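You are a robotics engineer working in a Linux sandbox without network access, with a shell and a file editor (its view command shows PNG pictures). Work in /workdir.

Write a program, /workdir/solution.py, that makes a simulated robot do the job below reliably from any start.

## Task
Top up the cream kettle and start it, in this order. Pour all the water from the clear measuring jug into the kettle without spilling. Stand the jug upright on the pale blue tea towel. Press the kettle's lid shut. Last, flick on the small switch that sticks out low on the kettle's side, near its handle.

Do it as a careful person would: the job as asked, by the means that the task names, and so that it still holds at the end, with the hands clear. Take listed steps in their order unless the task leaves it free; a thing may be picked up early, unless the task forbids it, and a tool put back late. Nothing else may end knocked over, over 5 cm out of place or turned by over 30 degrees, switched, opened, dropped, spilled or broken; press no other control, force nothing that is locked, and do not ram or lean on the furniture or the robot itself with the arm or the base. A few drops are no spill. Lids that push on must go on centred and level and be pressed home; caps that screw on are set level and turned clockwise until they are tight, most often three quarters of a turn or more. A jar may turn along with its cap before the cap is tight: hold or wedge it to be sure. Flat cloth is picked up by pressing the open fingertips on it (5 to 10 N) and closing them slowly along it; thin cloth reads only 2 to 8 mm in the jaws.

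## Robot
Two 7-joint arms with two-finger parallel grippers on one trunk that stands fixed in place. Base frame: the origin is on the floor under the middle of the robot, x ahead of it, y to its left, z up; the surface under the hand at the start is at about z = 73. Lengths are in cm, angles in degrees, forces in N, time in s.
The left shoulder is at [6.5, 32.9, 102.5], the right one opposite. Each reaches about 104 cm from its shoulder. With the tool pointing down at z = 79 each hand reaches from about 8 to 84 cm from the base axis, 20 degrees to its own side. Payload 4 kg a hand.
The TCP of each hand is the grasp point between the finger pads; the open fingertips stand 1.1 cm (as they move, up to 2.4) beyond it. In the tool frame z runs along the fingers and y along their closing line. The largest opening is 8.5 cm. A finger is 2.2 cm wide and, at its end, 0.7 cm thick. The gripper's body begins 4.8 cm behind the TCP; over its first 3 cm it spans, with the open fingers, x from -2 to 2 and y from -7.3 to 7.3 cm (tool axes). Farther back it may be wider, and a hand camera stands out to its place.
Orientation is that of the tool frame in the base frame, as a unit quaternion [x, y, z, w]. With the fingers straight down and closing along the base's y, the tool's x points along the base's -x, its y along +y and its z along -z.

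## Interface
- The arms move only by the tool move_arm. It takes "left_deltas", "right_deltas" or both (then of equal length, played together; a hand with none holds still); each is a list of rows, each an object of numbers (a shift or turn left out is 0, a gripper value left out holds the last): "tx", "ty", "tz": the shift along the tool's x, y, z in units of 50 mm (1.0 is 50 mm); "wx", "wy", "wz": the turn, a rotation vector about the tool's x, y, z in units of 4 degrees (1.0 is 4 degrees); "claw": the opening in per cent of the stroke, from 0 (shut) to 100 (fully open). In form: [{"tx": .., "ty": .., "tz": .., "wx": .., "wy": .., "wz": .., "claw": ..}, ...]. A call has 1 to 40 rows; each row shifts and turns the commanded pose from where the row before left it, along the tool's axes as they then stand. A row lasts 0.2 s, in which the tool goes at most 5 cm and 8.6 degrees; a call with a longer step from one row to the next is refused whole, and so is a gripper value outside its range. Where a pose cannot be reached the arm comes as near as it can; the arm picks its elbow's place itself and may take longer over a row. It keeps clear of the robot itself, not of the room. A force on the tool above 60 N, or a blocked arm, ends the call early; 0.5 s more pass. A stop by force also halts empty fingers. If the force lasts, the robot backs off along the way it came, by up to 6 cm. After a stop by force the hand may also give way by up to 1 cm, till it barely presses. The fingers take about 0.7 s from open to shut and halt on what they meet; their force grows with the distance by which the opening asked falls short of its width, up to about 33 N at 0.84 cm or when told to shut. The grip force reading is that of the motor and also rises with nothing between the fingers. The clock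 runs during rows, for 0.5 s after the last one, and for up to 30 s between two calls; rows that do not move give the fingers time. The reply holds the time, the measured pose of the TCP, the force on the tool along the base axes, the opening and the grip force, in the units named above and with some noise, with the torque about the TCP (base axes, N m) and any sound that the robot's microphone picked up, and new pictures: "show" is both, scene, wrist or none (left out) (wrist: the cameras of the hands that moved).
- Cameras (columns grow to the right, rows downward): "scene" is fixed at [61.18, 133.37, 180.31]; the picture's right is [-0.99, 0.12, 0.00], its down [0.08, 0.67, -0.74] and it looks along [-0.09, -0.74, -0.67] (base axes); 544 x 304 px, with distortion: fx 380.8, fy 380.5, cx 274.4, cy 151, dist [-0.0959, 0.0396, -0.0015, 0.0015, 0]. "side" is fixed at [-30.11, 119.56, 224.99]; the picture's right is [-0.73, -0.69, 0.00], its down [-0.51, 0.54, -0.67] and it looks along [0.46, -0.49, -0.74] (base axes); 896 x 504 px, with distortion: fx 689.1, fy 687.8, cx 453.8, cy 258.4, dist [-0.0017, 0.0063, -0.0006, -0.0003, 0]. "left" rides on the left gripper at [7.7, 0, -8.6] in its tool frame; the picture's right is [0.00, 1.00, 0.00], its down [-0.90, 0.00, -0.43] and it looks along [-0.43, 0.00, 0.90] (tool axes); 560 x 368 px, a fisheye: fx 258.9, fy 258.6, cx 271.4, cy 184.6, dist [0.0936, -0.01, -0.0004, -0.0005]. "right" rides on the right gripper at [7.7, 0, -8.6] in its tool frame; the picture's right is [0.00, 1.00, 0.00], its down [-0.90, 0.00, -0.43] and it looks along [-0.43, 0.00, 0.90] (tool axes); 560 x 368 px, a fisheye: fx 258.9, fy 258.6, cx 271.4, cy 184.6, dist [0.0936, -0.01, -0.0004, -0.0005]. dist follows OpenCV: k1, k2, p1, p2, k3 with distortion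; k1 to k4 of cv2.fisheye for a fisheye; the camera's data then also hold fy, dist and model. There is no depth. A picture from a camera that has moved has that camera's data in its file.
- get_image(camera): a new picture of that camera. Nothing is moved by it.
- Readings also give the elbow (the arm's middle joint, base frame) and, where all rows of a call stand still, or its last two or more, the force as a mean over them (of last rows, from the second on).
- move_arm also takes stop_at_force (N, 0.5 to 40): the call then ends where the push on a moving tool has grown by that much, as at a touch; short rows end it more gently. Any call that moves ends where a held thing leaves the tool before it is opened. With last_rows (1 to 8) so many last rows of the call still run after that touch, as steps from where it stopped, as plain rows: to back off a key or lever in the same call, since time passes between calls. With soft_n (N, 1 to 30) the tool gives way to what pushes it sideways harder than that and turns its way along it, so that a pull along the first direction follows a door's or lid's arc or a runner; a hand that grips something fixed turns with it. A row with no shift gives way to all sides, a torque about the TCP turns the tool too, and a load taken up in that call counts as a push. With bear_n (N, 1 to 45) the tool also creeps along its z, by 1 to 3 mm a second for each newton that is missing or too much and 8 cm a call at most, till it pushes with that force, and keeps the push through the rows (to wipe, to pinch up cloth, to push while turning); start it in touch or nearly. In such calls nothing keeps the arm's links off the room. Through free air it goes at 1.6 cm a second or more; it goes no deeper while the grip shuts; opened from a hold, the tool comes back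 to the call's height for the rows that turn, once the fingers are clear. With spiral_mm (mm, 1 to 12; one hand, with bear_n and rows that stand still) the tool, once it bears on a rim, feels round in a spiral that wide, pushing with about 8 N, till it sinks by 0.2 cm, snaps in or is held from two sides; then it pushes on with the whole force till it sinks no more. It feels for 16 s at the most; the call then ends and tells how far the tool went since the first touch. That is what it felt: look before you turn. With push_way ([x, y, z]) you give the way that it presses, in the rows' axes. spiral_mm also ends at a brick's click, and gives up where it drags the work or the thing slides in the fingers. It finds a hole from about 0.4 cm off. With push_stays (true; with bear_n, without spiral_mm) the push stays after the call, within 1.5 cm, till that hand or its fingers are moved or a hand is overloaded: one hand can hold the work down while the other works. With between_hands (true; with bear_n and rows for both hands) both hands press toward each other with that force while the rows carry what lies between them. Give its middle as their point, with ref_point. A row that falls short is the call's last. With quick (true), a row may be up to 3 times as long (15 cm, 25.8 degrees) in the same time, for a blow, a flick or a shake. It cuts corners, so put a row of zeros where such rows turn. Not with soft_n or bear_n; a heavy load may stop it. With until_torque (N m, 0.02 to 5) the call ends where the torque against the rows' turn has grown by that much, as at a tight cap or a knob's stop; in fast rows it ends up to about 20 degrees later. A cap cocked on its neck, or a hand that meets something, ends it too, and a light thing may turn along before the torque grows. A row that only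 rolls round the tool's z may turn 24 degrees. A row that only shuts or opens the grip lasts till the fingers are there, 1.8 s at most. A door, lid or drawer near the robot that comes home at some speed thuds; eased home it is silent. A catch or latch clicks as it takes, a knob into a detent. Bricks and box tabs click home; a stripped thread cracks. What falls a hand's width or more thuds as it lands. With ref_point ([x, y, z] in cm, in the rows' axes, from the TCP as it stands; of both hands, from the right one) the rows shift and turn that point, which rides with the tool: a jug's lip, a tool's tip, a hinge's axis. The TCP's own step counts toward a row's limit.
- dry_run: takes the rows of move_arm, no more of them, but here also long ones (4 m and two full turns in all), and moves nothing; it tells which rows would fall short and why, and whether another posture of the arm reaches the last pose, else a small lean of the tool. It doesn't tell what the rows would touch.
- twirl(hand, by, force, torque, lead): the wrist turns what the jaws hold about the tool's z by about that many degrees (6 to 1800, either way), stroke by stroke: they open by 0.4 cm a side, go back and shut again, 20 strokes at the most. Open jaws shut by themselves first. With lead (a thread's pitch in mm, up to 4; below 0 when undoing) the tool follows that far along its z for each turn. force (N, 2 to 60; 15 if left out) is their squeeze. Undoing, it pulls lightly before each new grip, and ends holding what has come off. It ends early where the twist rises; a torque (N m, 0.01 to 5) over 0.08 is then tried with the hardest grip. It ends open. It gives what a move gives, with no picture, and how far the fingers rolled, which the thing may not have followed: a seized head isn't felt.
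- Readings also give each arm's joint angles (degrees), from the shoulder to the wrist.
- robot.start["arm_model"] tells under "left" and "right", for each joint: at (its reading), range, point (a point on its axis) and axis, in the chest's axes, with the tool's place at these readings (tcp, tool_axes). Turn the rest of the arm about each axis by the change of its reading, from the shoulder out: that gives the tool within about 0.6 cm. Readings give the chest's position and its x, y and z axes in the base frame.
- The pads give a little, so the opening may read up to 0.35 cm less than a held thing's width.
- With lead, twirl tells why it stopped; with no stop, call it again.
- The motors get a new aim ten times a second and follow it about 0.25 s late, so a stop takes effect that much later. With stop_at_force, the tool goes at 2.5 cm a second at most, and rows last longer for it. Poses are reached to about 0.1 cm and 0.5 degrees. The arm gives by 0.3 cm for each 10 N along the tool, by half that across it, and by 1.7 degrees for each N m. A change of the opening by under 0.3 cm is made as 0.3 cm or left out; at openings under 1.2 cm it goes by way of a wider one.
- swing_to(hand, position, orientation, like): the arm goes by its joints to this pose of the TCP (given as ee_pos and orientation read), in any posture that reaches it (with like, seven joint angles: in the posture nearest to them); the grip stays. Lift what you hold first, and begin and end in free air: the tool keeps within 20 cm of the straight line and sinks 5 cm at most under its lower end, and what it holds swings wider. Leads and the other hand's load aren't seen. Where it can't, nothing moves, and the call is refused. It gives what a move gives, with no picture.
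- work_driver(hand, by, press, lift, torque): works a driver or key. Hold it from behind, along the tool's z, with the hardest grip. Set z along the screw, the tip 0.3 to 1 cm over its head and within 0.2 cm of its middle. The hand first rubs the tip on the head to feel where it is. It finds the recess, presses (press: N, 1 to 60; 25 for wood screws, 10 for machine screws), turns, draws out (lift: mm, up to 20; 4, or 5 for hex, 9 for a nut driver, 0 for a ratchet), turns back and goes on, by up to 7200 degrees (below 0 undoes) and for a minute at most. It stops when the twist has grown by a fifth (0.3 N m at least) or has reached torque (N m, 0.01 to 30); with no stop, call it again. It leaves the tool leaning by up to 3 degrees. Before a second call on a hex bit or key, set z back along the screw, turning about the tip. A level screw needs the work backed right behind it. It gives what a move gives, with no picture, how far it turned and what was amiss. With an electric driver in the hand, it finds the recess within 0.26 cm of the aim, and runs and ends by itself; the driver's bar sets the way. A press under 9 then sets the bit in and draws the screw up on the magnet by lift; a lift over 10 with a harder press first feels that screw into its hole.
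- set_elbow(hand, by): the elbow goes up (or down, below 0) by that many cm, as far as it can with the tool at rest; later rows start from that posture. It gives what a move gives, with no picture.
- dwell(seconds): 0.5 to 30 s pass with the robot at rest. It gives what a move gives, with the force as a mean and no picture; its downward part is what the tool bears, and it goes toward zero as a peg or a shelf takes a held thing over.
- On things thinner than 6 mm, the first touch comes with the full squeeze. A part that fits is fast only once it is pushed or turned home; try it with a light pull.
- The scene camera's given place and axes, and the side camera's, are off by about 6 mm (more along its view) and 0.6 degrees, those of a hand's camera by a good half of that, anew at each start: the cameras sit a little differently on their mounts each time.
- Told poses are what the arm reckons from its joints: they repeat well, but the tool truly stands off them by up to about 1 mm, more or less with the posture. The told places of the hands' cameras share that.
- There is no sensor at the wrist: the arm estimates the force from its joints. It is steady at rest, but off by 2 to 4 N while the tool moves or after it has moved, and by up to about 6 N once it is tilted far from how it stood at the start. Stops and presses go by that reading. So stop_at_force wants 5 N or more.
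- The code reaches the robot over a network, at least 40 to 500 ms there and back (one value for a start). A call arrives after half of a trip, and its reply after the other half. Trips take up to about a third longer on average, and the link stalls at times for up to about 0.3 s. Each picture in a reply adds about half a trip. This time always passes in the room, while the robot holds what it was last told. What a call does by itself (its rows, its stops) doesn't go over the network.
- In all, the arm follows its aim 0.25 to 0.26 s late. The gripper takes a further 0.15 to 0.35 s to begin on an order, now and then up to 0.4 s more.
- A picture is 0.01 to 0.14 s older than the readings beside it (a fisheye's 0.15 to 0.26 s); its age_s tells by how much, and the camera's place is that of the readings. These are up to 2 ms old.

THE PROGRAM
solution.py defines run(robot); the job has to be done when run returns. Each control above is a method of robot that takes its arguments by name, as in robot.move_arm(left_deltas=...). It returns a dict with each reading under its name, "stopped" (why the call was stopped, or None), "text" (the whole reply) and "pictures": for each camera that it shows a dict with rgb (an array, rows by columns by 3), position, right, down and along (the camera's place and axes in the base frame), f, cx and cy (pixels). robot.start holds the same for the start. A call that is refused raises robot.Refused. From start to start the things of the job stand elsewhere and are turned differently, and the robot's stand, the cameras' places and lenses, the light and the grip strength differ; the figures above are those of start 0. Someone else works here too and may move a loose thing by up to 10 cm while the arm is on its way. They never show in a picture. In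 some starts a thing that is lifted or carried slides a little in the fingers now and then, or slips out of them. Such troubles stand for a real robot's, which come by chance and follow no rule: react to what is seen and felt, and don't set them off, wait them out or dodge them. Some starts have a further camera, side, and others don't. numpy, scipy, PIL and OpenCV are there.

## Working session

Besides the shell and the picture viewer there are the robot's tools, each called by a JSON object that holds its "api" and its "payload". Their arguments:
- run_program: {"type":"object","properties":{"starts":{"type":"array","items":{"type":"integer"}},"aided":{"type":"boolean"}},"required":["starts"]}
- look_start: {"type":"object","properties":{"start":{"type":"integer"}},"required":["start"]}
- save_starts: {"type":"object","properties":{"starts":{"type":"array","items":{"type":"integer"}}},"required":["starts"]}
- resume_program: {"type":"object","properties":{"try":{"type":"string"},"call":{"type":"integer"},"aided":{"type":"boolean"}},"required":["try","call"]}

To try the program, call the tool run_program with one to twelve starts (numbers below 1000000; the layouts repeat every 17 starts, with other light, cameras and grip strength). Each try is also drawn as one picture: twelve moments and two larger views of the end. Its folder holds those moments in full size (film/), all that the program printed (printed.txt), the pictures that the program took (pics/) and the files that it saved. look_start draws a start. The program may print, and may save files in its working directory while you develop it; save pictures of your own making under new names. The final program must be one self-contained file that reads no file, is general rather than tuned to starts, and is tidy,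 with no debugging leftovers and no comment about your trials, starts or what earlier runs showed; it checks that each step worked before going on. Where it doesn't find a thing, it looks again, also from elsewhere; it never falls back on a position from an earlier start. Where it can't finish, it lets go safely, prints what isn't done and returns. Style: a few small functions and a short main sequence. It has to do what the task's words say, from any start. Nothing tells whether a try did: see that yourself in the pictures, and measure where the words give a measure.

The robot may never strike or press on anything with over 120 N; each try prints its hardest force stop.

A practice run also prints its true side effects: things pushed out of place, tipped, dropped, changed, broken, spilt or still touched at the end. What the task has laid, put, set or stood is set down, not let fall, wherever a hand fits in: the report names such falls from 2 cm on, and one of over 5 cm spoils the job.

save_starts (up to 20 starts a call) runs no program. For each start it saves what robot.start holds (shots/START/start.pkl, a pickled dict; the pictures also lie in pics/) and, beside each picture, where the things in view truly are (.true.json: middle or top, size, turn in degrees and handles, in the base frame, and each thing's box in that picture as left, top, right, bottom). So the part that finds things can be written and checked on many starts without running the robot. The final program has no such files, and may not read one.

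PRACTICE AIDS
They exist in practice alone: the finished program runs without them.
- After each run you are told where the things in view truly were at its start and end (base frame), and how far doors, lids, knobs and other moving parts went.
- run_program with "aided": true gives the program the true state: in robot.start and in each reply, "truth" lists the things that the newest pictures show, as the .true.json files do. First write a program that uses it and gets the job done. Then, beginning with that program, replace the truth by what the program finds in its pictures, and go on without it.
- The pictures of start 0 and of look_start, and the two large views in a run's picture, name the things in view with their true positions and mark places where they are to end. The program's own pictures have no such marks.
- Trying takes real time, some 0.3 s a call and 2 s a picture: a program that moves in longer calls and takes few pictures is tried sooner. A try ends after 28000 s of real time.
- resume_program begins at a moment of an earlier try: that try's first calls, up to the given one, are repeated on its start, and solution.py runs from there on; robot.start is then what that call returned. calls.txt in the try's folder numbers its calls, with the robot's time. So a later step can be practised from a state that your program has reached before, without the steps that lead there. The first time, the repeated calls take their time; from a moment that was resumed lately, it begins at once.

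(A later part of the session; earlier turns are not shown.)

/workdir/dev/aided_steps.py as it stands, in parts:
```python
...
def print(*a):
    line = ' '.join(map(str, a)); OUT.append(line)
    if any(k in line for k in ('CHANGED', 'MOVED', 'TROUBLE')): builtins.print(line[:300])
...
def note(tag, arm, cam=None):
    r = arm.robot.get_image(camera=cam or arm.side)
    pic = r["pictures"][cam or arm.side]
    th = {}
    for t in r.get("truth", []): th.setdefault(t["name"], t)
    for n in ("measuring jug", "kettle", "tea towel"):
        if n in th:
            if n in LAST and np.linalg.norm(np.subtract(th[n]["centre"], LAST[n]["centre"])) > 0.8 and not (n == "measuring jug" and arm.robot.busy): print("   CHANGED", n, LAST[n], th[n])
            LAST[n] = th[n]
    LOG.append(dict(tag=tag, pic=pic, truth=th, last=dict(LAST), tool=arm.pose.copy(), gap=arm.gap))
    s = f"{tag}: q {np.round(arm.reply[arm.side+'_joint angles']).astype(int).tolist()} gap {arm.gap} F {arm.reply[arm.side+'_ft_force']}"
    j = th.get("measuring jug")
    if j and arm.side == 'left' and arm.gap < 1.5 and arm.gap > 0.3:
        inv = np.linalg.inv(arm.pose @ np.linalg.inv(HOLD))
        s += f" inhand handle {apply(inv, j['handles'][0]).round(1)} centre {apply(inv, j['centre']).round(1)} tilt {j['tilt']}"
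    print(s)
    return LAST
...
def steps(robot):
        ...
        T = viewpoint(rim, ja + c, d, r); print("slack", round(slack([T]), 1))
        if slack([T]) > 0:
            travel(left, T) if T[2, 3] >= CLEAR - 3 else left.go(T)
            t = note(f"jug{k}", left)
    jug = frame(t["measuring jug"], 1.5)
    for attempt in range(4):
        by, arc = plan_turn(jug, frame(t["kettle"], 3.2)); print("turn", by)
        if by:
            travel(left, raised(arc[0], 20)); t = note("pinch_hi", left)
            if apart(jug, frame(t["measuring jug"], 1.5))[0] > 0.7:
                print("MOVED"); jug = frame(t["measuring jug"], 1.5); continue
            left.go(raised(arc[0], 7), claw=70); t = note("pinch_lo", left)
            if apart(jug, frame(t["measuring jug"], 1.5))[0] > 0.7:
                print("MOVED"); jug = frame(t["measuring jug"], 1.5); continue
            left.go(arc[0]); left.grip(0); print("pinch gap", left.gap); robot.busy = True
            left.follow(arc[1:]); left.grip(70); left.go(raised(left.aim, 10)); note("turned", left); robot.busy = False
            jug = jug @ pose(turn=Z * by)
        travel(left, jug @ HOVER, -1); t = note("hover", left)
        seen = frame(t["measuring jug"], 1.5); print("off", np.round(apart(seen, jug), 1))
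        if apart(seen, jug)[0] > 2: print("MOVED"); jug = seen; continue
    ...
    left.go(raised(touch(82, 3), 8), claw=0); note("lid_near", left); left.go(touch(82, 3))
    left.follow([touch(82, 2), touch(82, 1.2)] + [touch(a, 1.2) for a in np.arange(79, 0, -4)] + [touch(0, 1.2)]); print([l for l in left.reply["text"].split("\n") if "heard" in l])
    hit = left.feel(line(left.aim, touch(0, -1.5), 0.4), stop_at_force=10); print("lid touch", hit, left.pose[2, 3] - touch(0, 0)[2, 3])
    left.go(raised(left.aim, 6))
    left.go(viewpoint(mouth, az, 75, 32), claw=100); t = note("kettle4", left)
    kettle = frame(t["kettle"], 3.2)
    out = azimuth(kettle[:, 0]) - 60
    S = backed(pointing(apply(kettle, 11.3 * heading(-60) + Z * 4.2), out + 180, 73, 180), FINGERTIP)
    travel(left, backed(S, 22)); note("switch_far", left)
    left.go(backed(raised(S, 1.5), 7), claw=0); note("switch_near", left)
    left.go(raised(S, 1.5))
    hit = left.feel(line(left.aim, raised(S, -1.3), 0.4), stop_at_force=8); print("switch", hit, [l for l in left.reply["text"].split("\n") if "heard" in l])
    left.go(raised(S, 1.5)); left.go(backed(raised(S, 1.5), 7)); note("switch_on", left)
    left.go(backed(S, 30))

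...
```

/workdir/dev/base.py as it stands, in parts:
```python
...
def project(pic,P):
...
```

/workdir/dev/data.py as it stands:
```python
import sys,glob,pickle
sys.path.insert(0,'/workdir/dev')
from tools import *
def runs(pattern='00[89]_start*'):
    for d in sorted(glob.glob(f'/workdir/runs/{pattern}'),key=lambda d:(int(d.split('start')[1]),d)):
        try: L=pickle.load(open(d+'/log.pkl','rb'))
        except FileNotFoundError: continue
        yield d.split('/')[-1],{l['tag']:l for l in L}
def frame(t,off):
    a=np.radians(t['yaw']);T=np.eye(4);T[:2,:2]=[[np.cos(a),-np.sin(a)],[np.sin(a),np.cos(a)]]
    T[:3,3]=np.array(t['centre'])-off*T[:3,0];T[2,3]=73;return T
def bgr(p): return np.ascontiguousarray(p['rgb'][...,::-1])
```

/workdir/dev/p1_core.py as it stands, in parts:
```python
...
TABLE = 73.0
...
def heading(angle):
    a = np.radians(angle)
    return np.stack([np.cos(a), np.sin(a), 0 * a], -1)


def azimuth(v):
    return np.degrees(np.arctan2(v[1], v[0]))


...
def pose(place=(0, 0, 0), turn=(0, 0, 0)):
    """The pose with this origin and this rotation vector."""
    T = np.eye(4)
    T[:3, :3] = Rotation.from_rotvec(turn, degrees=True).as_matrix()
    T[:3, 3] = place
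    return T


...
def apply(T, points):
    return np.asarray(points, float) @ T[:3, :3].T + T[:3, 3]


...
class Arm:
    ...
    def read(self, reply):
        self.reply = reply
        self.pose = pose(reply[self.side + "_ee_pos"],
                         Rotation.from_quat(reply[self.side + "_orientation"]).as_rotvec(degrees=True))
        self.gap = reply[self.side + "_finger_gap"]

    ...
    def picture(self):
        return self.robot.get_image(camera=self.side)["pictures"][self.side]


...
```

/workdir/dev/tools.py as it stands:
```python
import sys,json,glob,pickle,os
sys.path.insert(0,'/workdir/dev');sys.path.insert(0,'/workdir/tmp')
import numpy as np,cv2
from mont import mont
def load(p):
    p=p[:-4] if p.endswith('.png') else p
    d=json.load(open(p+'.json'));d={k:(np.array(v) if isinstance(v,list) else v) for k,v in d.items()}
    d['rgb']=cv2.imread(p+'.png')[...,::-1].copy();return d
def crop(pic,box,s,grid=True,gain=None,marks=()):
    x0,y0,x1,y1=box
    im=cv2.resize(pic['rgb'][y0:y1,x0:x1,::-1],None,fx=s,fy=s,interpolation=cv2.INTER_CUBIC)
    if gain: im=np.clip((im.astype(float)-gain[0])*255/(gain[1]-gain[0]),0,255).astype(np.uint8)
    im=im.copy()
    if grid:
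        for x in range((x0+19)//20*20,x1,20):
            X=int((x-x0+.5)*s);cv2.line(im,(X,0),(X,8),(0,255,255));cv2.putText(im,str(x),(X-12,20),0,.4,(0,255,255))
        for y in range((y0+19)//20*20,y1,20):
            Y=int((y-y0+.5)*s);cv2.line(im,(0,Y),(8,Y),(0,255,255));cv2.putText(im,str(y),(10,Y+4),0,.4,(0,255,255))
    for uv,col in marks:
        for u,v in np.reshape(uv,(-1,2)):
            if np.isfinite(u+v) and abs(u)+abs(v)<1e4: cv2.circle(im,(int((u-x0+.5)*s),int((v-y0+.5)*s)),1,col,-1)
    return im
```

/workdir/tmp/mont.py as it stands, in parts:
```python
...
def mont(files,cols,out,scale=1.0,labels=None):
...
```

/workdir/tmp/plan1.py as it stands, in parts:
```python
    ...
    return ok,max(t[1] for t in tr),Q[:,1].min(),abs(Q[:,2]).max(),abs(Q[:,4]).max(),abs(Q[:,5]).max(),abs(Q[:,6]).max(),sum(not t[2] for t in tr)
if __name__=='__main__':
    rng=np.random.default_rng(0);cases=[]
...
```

View /workdir/tmp/m.png

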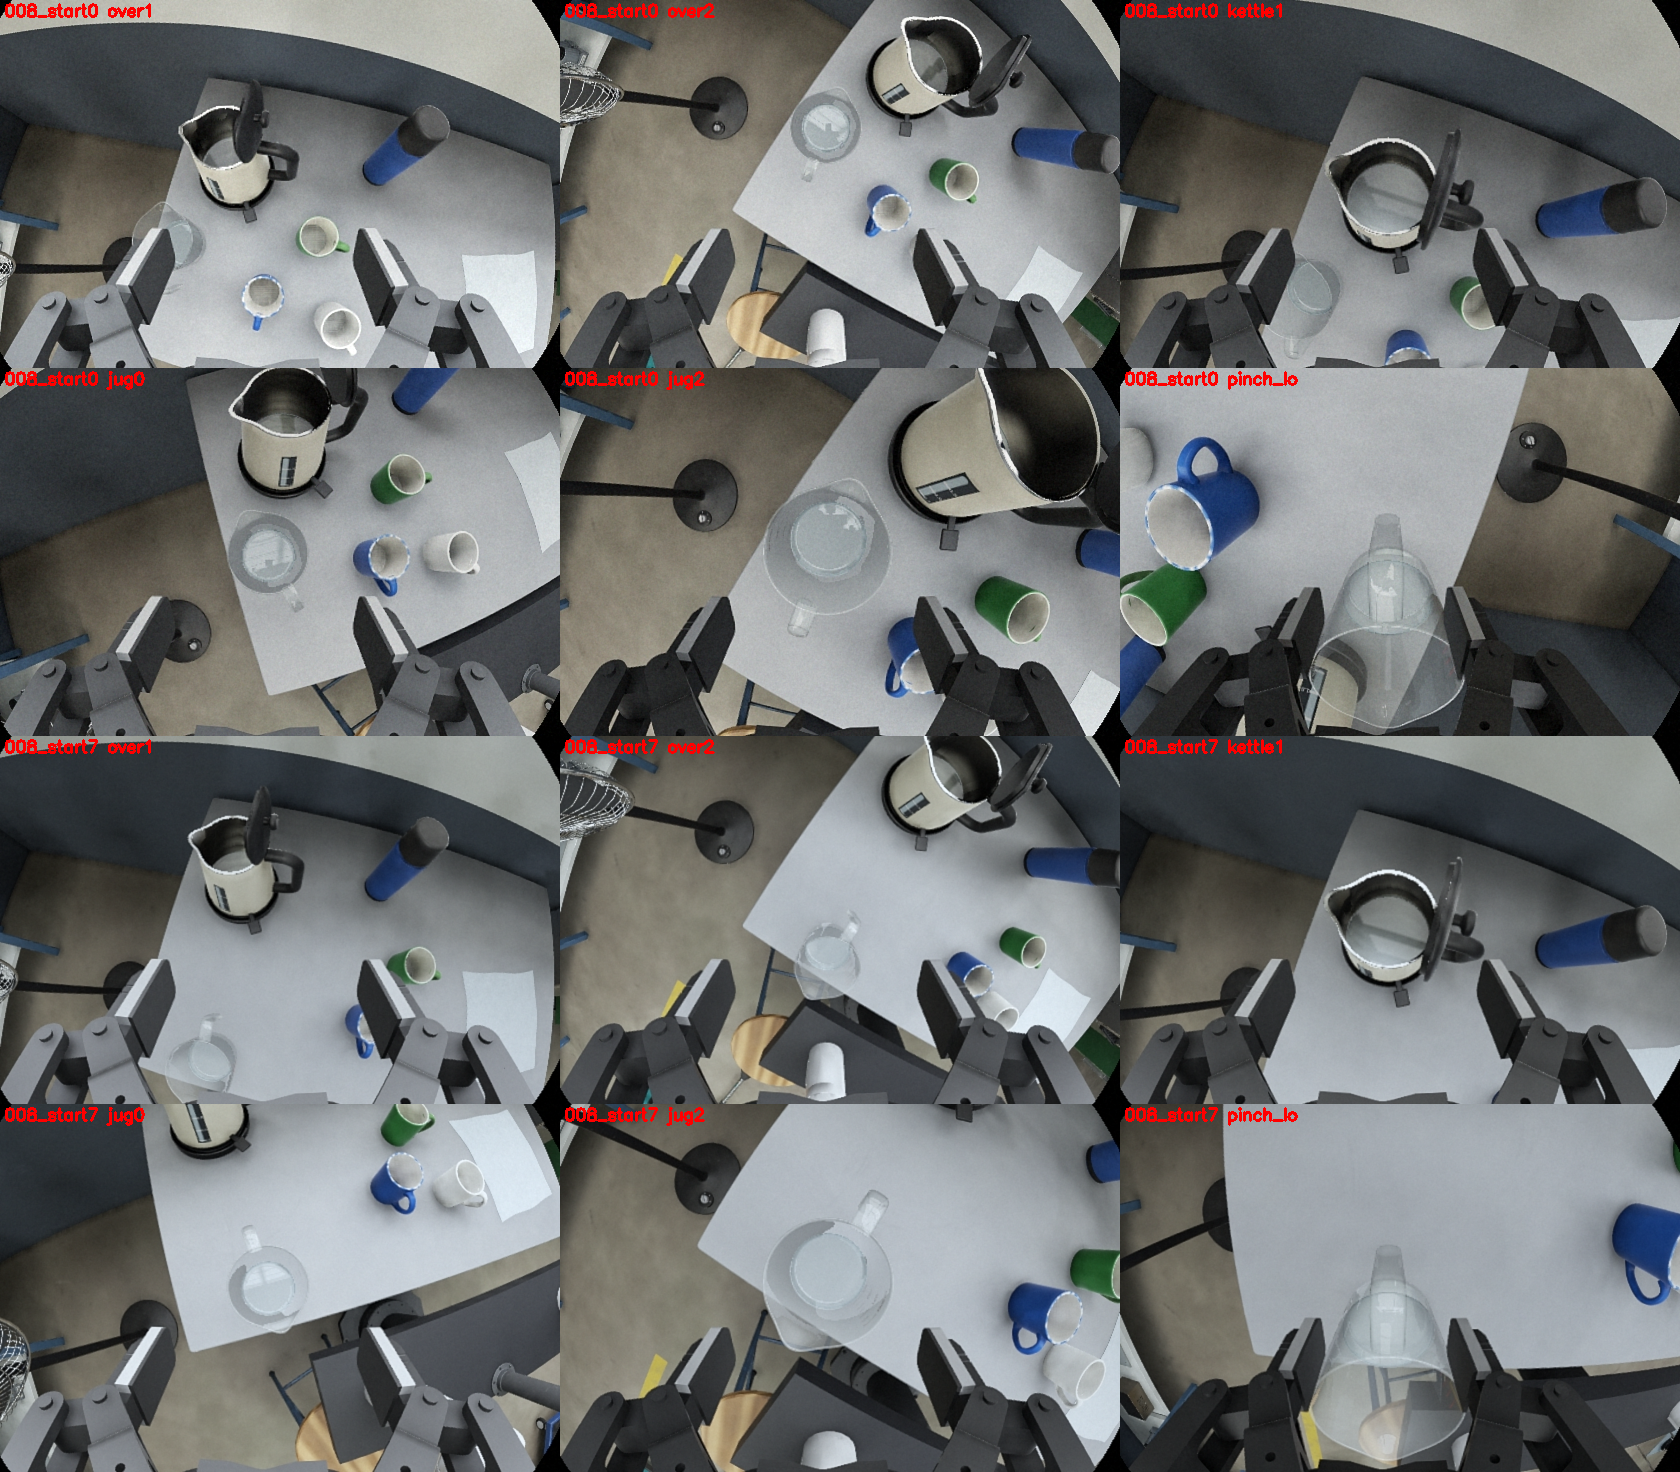

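```bash
cd /workdir && cat > tmp/avg.py <<'E'
import sys;sys.path.insert(0,'/workdir/dev')
from data import *
from base import project
def plan(pic,F,z,half=14,res=0.05):
    g=np.arange(-half,half,res);x,y=np.meshgrid(g,-g);P=np.stack([x,y,0*x+z],-1)@F[:3,:3].T+F[:3,3]
    uv=project(pic,P).astype(np.float32);return cv2.remap(bgr(pic),uv[...,0],uv[...,1],cv2.INTER_CUBIC).astype(np.float32)
def grid(im,half=14,res=0.05):
    im=np.clip(im,0,255).astype(np.uint8).copy()
    for k in range(-12,13,2):
        p=int((k+half)/res);q=int((half-k)/res)
        cv2.putText(im,str(k),(p-6,12),0,.35,(0,255,255));cv2.putText(im,str(k),(0,q+4),0,.35,(0,255,255))
        for j in range(-12,13,2): cv2.circle(im,(p,int((half-j)/res)),1,(0,0,255),-1)
    return im
if __name__=='__main__':
    sets=[('kettle1','kettle',21.2),('kettle4','kettle',21.2),('switch_far','kettle',4.2),('jug2','measuring jug',14.4),('hover','measuring jug',14.4),('look','kettle',21.2)]
    acc={s:[] for s in sets}
    for n,L in runs():
        for s in sets:
            if s[0] in L: l=L[s[0]];acc[s].append(plan(l['pic'],frame(l['last'][s[1]],3.2 if s[1]=='kettle' else 1.5),s[2]))
    mont([grid(np.mean(acc[s],0)*1.2) for s in sets],3,'/workdir/tmp/m.png',1.0,[s[0] for s in sets])
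E
python3 tmp/avg.py
```

```text
(no output)
```

View /workdir/tmp/m.png

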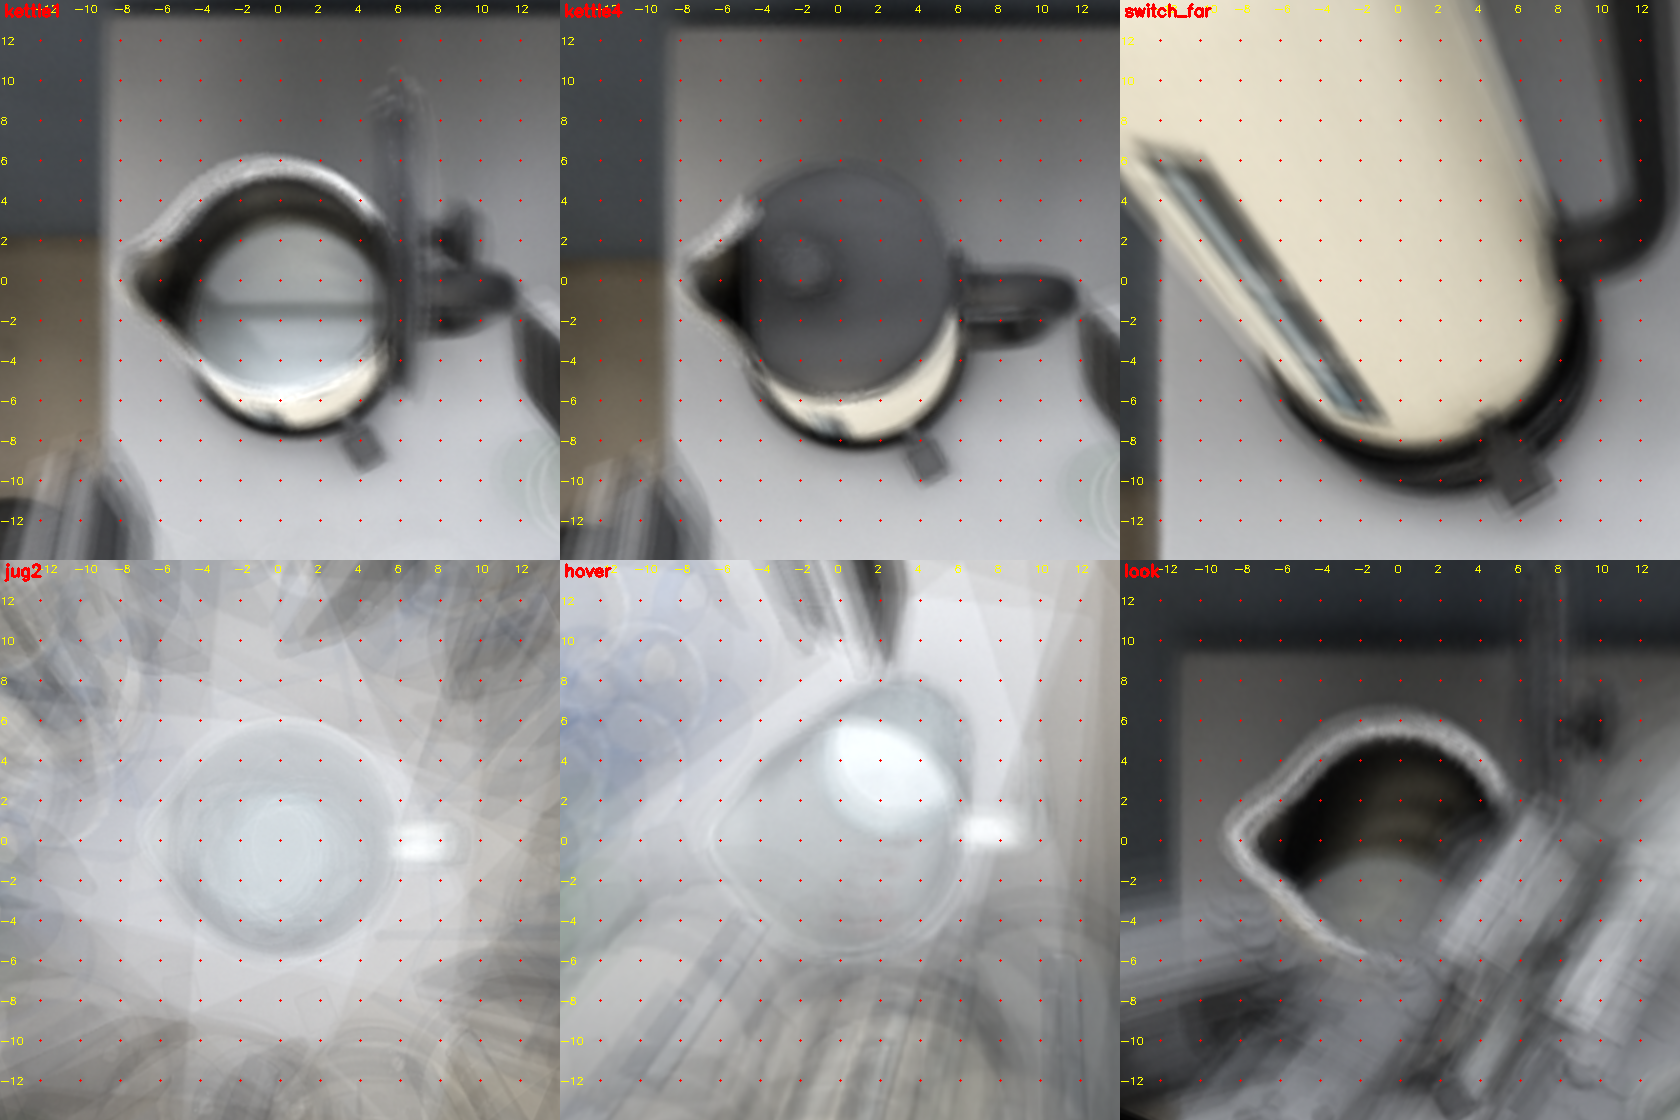

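```bash
cd /workdir && cat > dev/p2_sight.py <<'E'


# ---------------------------------------------------------------- matching outlines to pictures

def saturated(field, grains):
    """A field in which whatever stands well out of the picture's grain counts about alike."""
    return field / (abs(field) + grains * max(np.median(abs(field[field != 0])), 0.05))


def strokes(points, closed=False):
    """The short straight pieces that join these points."""
    points = np.asarray(points, float)
    pieces = np.stack([points, np.roll(points, -1, 0)], 1)
    return pieces if closed else pieces[:-1]


def polyline(*corners, step=0.5):
    return np.concatenate([strokes(np.linspace(a, b, int(np.linalg.norm(np.subtract(b, a)) / step) + 2))
                           for a, b in zip(corners, corners[1:])])


def ring(height, radius, first=0, last=360, step=6):
    """An arc round z; radius is a number or a table of radii by the angle from the spout."""
    angles = np.arange(first, last + 1, step)
    radii = radius if np.isscalar(radius) else np.interp(abs(angles - 180), *zip(*radius))
    return strokes(heading(angles) * np.reshape(radii, (-1, 1)) + Z * height)


class View:
    """A picture with its thin bright lines and its edges, as fields of doubled directions."""

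    def __init__(self, picture, shift=(0, 0, 0)):
        self.picture = picture
        camera = np.eye(4)
        camera[:3] = np.transpose([picture[key] for key in ("right", "down", "along", "position")])
        self.camera = camera @ pose(shift)
        grey = picture["rgb"].mean(2)
        dx, dy, dxx, dxy, dyy = (ndimage.gaussian_filter(grey, 1.1, order)
                                 for order in ((0, 1), (1, 0), (0, 2), (1, 1), (2, 0)))
        bend, slope = dyy - dxx - 2j * dxy, dx + 1j * dy
        brightness = np.clip(-dxx - dyy, 0, abs(bend))
        self.fields = {("lines", 0): saturated(brightness * np.exp(1j * np.angle(bend)), 3),
                       ("edges", 0): saturated(slope * np.exp(1j * np.angle(slope)), 5)}

    def pixels(self, points):
        """Where points of the base frame are in the picture, as column + 1j * row."""
        x, y, z = np.moveaxis(apply(np.linalg.inv(self.camera), points), -1, 0)
        lens, k, aside = self.picture, self.picture["dist"], x + 1j * y + 1e-9
        if lens["model"] == "fisheye":
            angle = np.arctan2(abs(aside), z)
            flat = aside / abs(aside) * angle * np.polyval([*k[::-1], 1], angle ** 2)
        else:
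            flat = aside / np.maximum(z, 1)
            flat = flat * np.polyval([k[4], k[1], k[0], 1], np.minimum(abs(flat) ** 2, 1))
        return lens["cx"] + lens["f"] * flat.real + 1j * (lens["cy"] + lens["fy"] * flat.imag)

    def colours(self, points):
        at = self.pixels(points)
        return np.stack([ndimage.map_coordinates(self.picture["rgb"][..., c], [at.imag, at.real], float, 1, "nearest")
                         for c in range(3)], -1)

    def support(self, outline, poses, blur=0):
        """How well the picture bears out an outline at each of these poses, from about 0 to 1."""
        votes = []
        for kind, pieces in outline.items():
            if (kind, blur) not in self.fields:
                self.fields[kind, blur] = ndimage.gaussian_filter(self.fields[kind, 0], blur)
            ends = self.pixels(np.einsum("kij,nej->knei", poses[:, :3, :3], pieces) + poses[:, None, None, :3, 3])
            middle, along = ends.mean(-1), ends[..., 1] - ends[..., 0]
            found = ndimage.map_coordinates(self.fields[kind, blur], [middle.imag, middle.real], order=1)
            votes.append(-(found * np.exp(-2j * np.angle(along))).real)
        return np.concatenate(votes, 1).mean(1)


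def grid(*axes):
    return np.stack(np.meshgrid(*axes, indexing="ij"), -1).reshape(-1, len(axes))


def span(reach, step):
    return np.arange(-int(reach / step), int(reach / step) + 1) * float(step)


def poses(places, turns):
    T = np.tile(np.eye(4), (len(places), 1, 1))
    T[:, :3, :3], T[:, :3, 3] = Rotation.from_rotvec(turns, degrees=True).as_matrix(), places
    return T


def climb(score, best, steps):
    """The nearest peak of a score of several numbers, and its height."""
    moves = grid(*[(0, -1, 1)] * len(best)) * steps
    for size in (1, 1 / 2, 1 / 4, 1 / 8):
        for _ in range(12):
            scores = score(best + size * moves)
            best = best + size * moves[scores.argmax()]
            if scores.argmax() == 0:
                break
    return best, scores.max()


def peaks(score, trials, steps, count):
    """The best few of many trial numbers that are not each other's neighbours."""
    scores = np.concatenate([score(part) for part in np.array_split(trials, len(trials) // 2000 + 1)])
    found = []
    while len(found) < count and scores.max() > -np.inf:
        found.append(trials[scores.argmax()])
        scores[(abs(trials - found[-1]) <= 2.5 * np.asarray(steps)).all(1)] = -np.inf
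    return found


def match(score, middle, reach, steps, blur=1.5, count=6):
    """Search numbers within reach of the middle, on a grid and then finely; score takes them and a blur."""
    trials = middle + grid(*map(span, reach, steps))
    starts = peaks(lambda p: score(p, blur), trials, steps, count)
    starts = [climb(lambda p: score(p, blur), start, np.divide(steps, 2))[0] for start in starts]
    return max((climb(lambda p: score(p, 0), start, np.divide(steps, 3)) for start in starts), key=lambda r: r[1])
E
cat > dev/lab.py <<'E'
from data import *
exec(open('/workdir/dev/p1_core.py').read()); exec(open('/workdir/dev/p2_sight.py').read())
np.set_printoptions(linewidth=200,suppress=True,precision=2)
def on_table(p): return poses(np.c_[p[:,:2],np.full(len(p),TABLE)],p[:,2:3]*Z)
def numbers(F): return np.r_[F[:2,3],azimuth(F[:,0])]
def overlay(v,outline,T,box=None,s=1,gain=None):
    pts=np.concatenate([apply(T,p.mean(1)) for p in outline.values()]);at=v.pixels(pts)
    if box is None: box=(0,0,*v.picture['rgb'].shape[1::-1])
    return crop(v.picture,box,s,False,gain,[(np.c_[at.real,at.imag],(0,0,255))])
E
cat > tmp/e1.py <<'E'
import sys;sys.path.insert(0,'/workdir/dev')
from lab import *
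ims=[]
def fingers():
    out=[]
    for s in(1,-1):
        y=4.25*s
        out+=[polyline([1.1,y,-2.4],[1.1,y,1.1],[-1.1,y,1.1],[-1.1,y,-2.0],step=.2),polyline([1.1,y,1.1],[1.1,y+.7*s,1.1],[1.1,y+.7*s,-2.0],step=.2)]
    return {'edges':np.concatenate(out)}
for n,L in runs():
    if n in('008_start0','008_start7'):
        l=L['over2'];v=View(l['pic'])
        ims+=[overlay(v,fingers(),l['tool'],(70,210,200,368),4),overlay(v,fingers(),l['tool'],(340,210,470,368),4)]
mont(ims,4,'/workdir/tmp/m.png',0.8)
E
python3 tmp/e1.py
```

```text
(no output)
```

View /workdir/tmp/m.png

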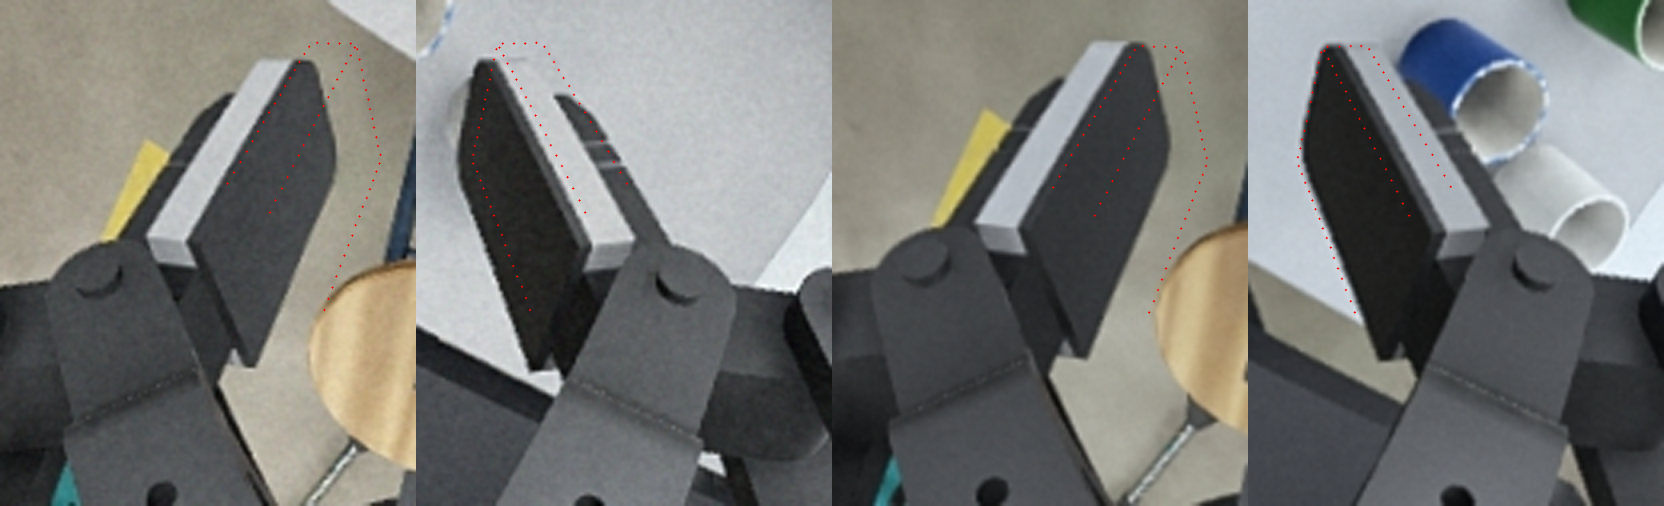

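```bash
cd /workdir && cat >> dev/lab.py <<'E'
JUG_RADII=[(0,7.02),(4,6.96),(10,6.66),(16,6.31),(21,6.15),(27,5.97),(33,5.87)]
KETTLE_RADII=[(0,8.1),(5,7.9),(12,7.25),(20,6.6),(30,6.05),(42,5.75),(50,5.7)]
JUG={'lines':ring(14.4,JUG_RADII,step=4)}
KETTLE={'lines':ring(21.2,KETTLE_RADII,40,320,step=4)}
JUG_RING={'lines':ring(14.4,5.87,step=9)}
KETTLE_RING={'lines':ring(21.2,5.7,step=9)}
def jug_of(l): return frame(l['last']['measuring jug'],1.5)
def kettle_of(l): return frame(l['last']['kettle'],3.2)
E
cat > tmp/e2.py <<'E'
import sys,time;sys.path.insert(0,'/workdir/dev')
from lab import *
trials=grid(np.arange(18,95,.5),np.arange(-15,80,.5),[0.])
for n,L in runs():
    s=n[4:]
    for tag in('start_left','over1','over2'):
        v=View(L[tag]['pic']);t0=time.time()
        for name,O,F in(('J',JUG_RING,jug_of(L[tag])),('K',KETTLE_RING,kettle_of(L[tag]))):
            sc=lambda p,b=1.0:v.support(O,on_table(p),b)
            pk=peaks(sc,trials,[1.2,1.2,1],6)
            pk=[climb(lambda p:sc(np.c_[p,0*p[:,0]],0),p[:2],[.3,.3]) for p in pk];pk.sort(key=lambda r:-r[1])
            if name=='J': pk=[p for p in pk if np.linalg.norm(p[0]-kettle_of(L[tag])[:2,3])>13]
            good=[p[1] for p in pk if np.linalg.norm(p[0]-F[:2,3])<2];bad=[p[1] for p in pk if np.linalg.norm(p[0]-F[:2,3])>=2]
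            s+=f' | {name} {max(good+[0]):.2f}/{max(bad+[0]):.2f}'
        s+=' ||'
    print(s,round(time.time()-t0,1))
E
python3 tmp/e2.py
```

```text
start0 | J 0.57/0.44 | K 0.00/0.29 || | J 0.00/0.25 | K 0.45/0.31 || | J 0.42/0.63 | K 0.54/0.38 || 1.4
start1 | J 0.50/0.28 | K 0.63/0.29 || | J 0.33/0.49 | K 0.54/0.36 || | J 0.41/0.64 | K 0.63/0.35 || 1.3
start2 | J 0.57/0.54 | K 0.61/0.30 || | J 0.52/0.57 | K 0.56/0.41 || | J 0.60/0.63 | K 0.43/0.46 || 1.3
start3 | J 0.59/0.28 | K 0.00/0.29 || | J 0.00/0.43 | K 0.44/0.36 || | J 0.43/0.25 | K 0.39/0.39 || 1.3
start4 | J 0.55/0.29 | K 0.41/0.32 || | J 0.00/0.35 | K 0.44/0.37 || | J 0.38/0.27 | K 0.39/0.36 || 1.3
start5 | J 0.50/0.28 | K 0.59/0.40 || | J 0.26/0.38 | K 0.48/0.32 || | J 0.32/0.65 | K 0.49/0.34 || 1.3
start6 | J 0.44/0.32 | K 0.63/0.26 || | J 0.48/0.24 | K 0.48/0.36 || | J 0.41/0.62 | K 0.41/0.35 || 1.3
start7 | J 0.44/0.38 | K 0.68/0.38 || | J 0.37/0.32 | K 0.48/0.34 || | J 0.40/0.31 | K 0.48/0.43 || 1.4
start8 | J 0.61/0.30 | K 0.61/0.32 || | J 0.00/0.52 | K 0.54/0.37 || | J 0.36/0.69 | K 0.48/0.40 || 1.4
start9 | J 0.40/0.31 | K 0.63/0.37 || | J 0.00/0.34 | K 0.50/0.35 || | J 0.36/0.28 | K 0.54/0.35 || 1.3
start10 | J 0.57/0.30 | K 0.36/0.29 || | J 0.36/0.33 | K 0.40/0.34 || | J 0.41/0.30 | K 0.48/0.36 || 1.3
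start11 | J 0.49/0.46 | K 0.34/0.34 || | J 0.34/0.54 | K 0.50/0.44 || | J 0.27/0.74 | K 0.51/0.39 || 1.3
start12 | J 0.56/0.37 | K 0.62/0.37 || | J 0.54/0.51 | K 0.54/0.41 || | J 0.43/0.76 | K 0.61/0.39 || 1.3
start13 | J 0.55/0.29 | K 0.58/0.37 || | J 0.00/0.40 | K 0.47/0.30 || | J 0.41/0.67 | K 0.45/0.39 || 1.3
start14 | J 0.47/0.44 | K 0.00/0.31 || | J 0.31/0.31 | K 0.46/0.34 || | J 0.00/0.67 | K 0.57/0.41 || 1.3
start15 | J 0.70/0.34 | K 0.50/0.28 || | J 0.50/0.55 | K 0.43/0.37 || | J 0.50/0.31 | K 0.46/0.42 || 1.3
start16 | J 0.48/0.35 | K 0.64/0.34 || | J 0.00/0.32 | K 0.43/0.35 || | J 0.40/0.73 | K 0.52/0.43 || 1.3
```

```bash
cd /workdir && cat > tmp/e3.py <<'E'
import sys,time;sys.path.insert(0,'/workdir/dev')
from lab import *
trials=grid(np.arange(18,95,.5),np.arange(-15,80,.5),[0.])
ims=[]
for n,L in runs():
  if n[4:] in('start11','start14','start2'):
    for tag in('start_left','over1','over2'):
        v=View(L[tag]['pic']);im=bgr(v.picture)
        for name,O,col in(('J',JUG_RING,(0,0,255)),('K',KETTLE_RING,(0,255,0))):
            sc=lambda p,b=1.0:v.support(O,on_table(p),b)
            pk=peaks(sc,trials,[1.2,1.2,1],6)
            pk=[climb(lambda p:sc(np.c_[p,0*p[:,0]],0),p[:2],[.3,.3]) for p in pk];pk.sort(key=lambda r:-r[1])
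            for p,s in pk[:3]:
                at=v.pixels(apply(pose([*p,73]),O['lines'].mean(1)))
                for a in at: cv2.circle(im,(int(a.real),int(a.imag)),0,col,1)
                cv2.putText(im,f'{s:.2f}',(int(at.real.mean())-12,int(at.imag.mean())+(0 if name=='J' else 12)),0,.4,col)
        ims.append(im)
mont(ims,3,'/workdir/tmp/m.png',1.0)
E
python3 tmp/e3.py
```

```text
(no output)
```

View /workdir/tmp/m.png

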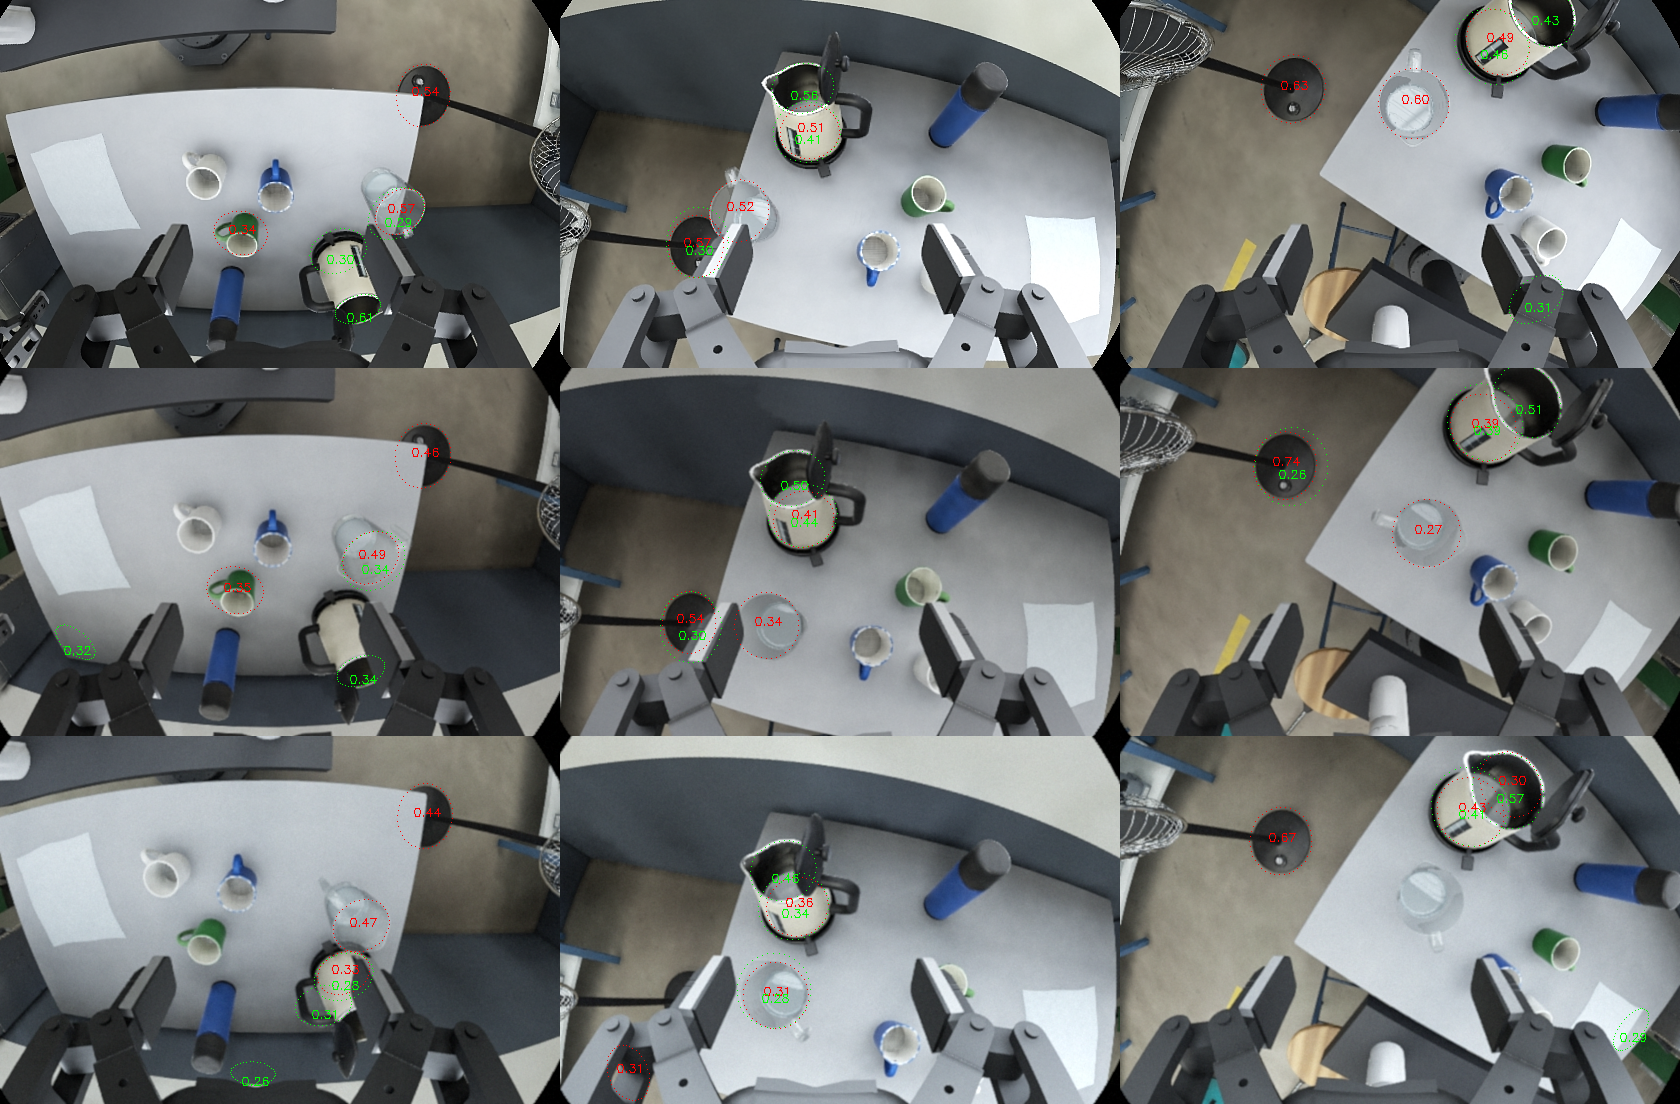

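```bash
cd /workdir && cat > tmp/e4.py <<'E'
import sys,time;sys.path.insert(0,'/workdir/dev')
from lab import *
res={}
for n,L in runs():
    tags=[t for t in('start_left','jug0','jug1','jug2','pinch_hi','pinch_lo','hover','ready','in') if t in L]
    V=[(View(L[t]['pic']),jug_of(L[t])) for t in tags];C=[v.camera.copy() for v,_ in V]
    def sc(p,blur,each=False):
        s=[]
        for (v,F),c in zip(V,C):
            v.camera=c@pose(p[:3],p[3:] if len(p)>3 else(0,0,0));s.append(v.support(JUG,F[None],blur)[0])
        return np.array(s) if each else np.mean(s)
    G=grid(span(.9,.3),span(.9,.3),span(.9,.45));p=G[np.argmax([sc(g,2.5) for g in G])];p=np.r_[p,0,0,0]
    for b in(2.5,1.0,0): p=optimize.minimize(lambda p:-sc(p,b),p,method='BFGS',options=dict(eps=.01,maxiter=40)).x
    res[n]=p;print(n,p,sc(p,0,True))
pickle.dump(res,open('/workdir/tmp/mounts.pkl','wb'));P=np.array(list(res.values()));print(P.mean(0),P.std(0))
E
time python3 tmp/e4.py
```

```text
008_start0 [0.38 0.04 0.49 0.28 0.25 0.53] [0.58 0.57 0.52 0.52 0.63 0.54 0.59 0.73 0.45]
008_start1 [-0.16 -0.06 -0.28  0.2   0.31 -0.27] [0.58 0.4  0.42 0.22 0.58 0.49 0.61 0.77 0.48]
008_start2 [-0.14  0.   -0.03 -0.33 -0.16  0.19] [0.65 0.69 0.69 0.61 0.56 0.38 0.76 0.85 0.48]
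008_start3 [ 0.2  -0.25  0.13  0.12  0.35 -0.26] [0.67 0.29 0.34 0.34 0.61 0.62 0.69 0.8  0.44]
008_start4 [-0.22 -0.51  0.57 -0.15 -0.21 -0.21] [0.59 0.63 0.71 0.63 0.57 0.5  0.62 0.82 0.43]
008_start5 [ 0.19  0.04  0.1  -0.03 -0.09  0.62] [0.44 0.5  0.42 0.6  0.36 0.2  0.4  0.72 0.4 ]
008_start6 [0.3  0.09 0.54 0.22 0.02 0.16] [0.13 0.22 0.42 0.55 0.23 0.06 0.45 0.63 0.39]
008_start7 [ 0.2   0.15  0.74 -0.4   0.48  0.32] [0.33 0.41 0.4  0.61 0.71 0.69 0.66 0.69 0.4 ]
008_start8 [-0.29 -0.44  0.26 -0.22 -0.03 -0.11] [0.58 0.64 0.73 0.69 0.64 0.46 0.66 0.85 0.5 ]
009_start9 [-0.06  0.23  0.05 -0.32  0.64 -0.29] [0.38 0.5  0.56 0.39 0.49 0.46]
009_start10 [0.52 0.08 0.51 0.21 0.25 0.2 ] [0.53 0.61 0.65 0.68 0.71 0.57 0.64 0.82 0.47]
009_start11 [-0.04 -0.34  0.4  -0.08  0.2   0.75] [0.34 0.38 0.46 0.24 0.67 0.62 0.55 0.85 0.47]
009_start12 [-0.05 -0.15 -0.59 -0.36 -0.03  0.52] [0.52 0.47 0.39 0.34 0.74 0.58 0.71 0.89 0.59]
009_start13 [ 0.04 -0.28  0.12 -0.06 -0.07  0.76] [0.45 0.54 0.76 0.65 0.63 0.64]
009_start14 [ 0.5   0.38  0.2   0.09  0.1  -0.69] [0.48 0.5  0.55 0.57 0.57 0.29 0.54 0.69 0.47]
009_start15 [ 0.27 -0.27 -0.1   0.01  0.13  0.24] [0.65 0.68 0.62 0.61 0.73 0.65 0.88 0.86 0.52]
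009_start16 [ 0.39  0.25  0.29 -0.28 -0.07 -0.04] [0.32 0.43 0.35 0.57 0.64 0.88 0.55]
[ 0.12 -0.06  0.2  -0.07  0.12  0.14] [0.25 0.25 0.33 0.22 0.23 0.4 ]
real	0m34.132s
user	0m33.115s
sys	0m0.304s
```

```bash
cd /workdir && cat > tmp/e5.py <<'E'
import sys,time;sys.path.insert(0,'/workdir/dev')
from lab import *
M=pickle.load(open('/workdir/tmp/mounts.pkl','rb'))
V=[]
for n,L in runs():
    for t in('over1','over2','kettle1'):
        v=View(L[t]['pic']);v.camera=v.camera@pose(M[n][:3],M[n][3:]);V.append((n,v,L[t]['tool']))
def seg(a,b): return strokes(np.linspace(a,b,13))
def fingers(p):
    yi,ys,yo,zt,w,zb=p;out=[]
    for s in(1,-1):
        out+=[seg([w,ys*s,zb],[w,ys*s,zt]),seg([w,yo*s,zb],[w,yo*s,zt]),seg([w,yi*s,zt],[-w,yi*s,zt]),seg([-w,yi*s,zb],[-w,yi*s,zt]),seg([w,ys*s,zb],[w,yo*s,zb])[::3],seg([w,yi*s,zt],[w,yo*s,zt])[::3]]
    return {'edges':np.concatenate(out)}
p=np.array([4.25,4.4,5,1.1,1.1,-2.6])
for b in(2.5,1.2,0):
    r=optimize.minimize(lambda p:-np.mean([v.support(fingers(p),T[None],b)[0] for _,v,T in V]),p,method='BFGS',options=dict(eps=.005,maxiter=30));p=r.x;print(p,r.fun)
ims=[]
for n,v,T in V[1::12]: ims+=[overlay(v,fingers(p),T,(70,210,200,368),4)]
mont(ims,5,'/workdir/tmp/m.png',0.65)
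print(np.array([v.support(fingers(p),T[None],0)[0] for _,v,T in V]).reshape(-1,3).mean(1))
E
time python3 tmp/e5.py
```

```text
[ 4.17  4.48  5.06  0.96  0.91 -2.43] -0.4200729860188949
[ 4.19  4.47  5.03  0.99  0.94 -2.44] -0.5423070967267599
[ 4.19  4.47  5.01  1.    0.95 -2.48] -0.607585759189964
[0.54 0.49 0.68 0.71 0.73 0.44 0.31 0.63 0.75 0.51 0.68 0.61 0.78 0.64 0.59 0.76 0.47]
real	0m28.187s
user	0m27.108s
sys	0m0.804s
```

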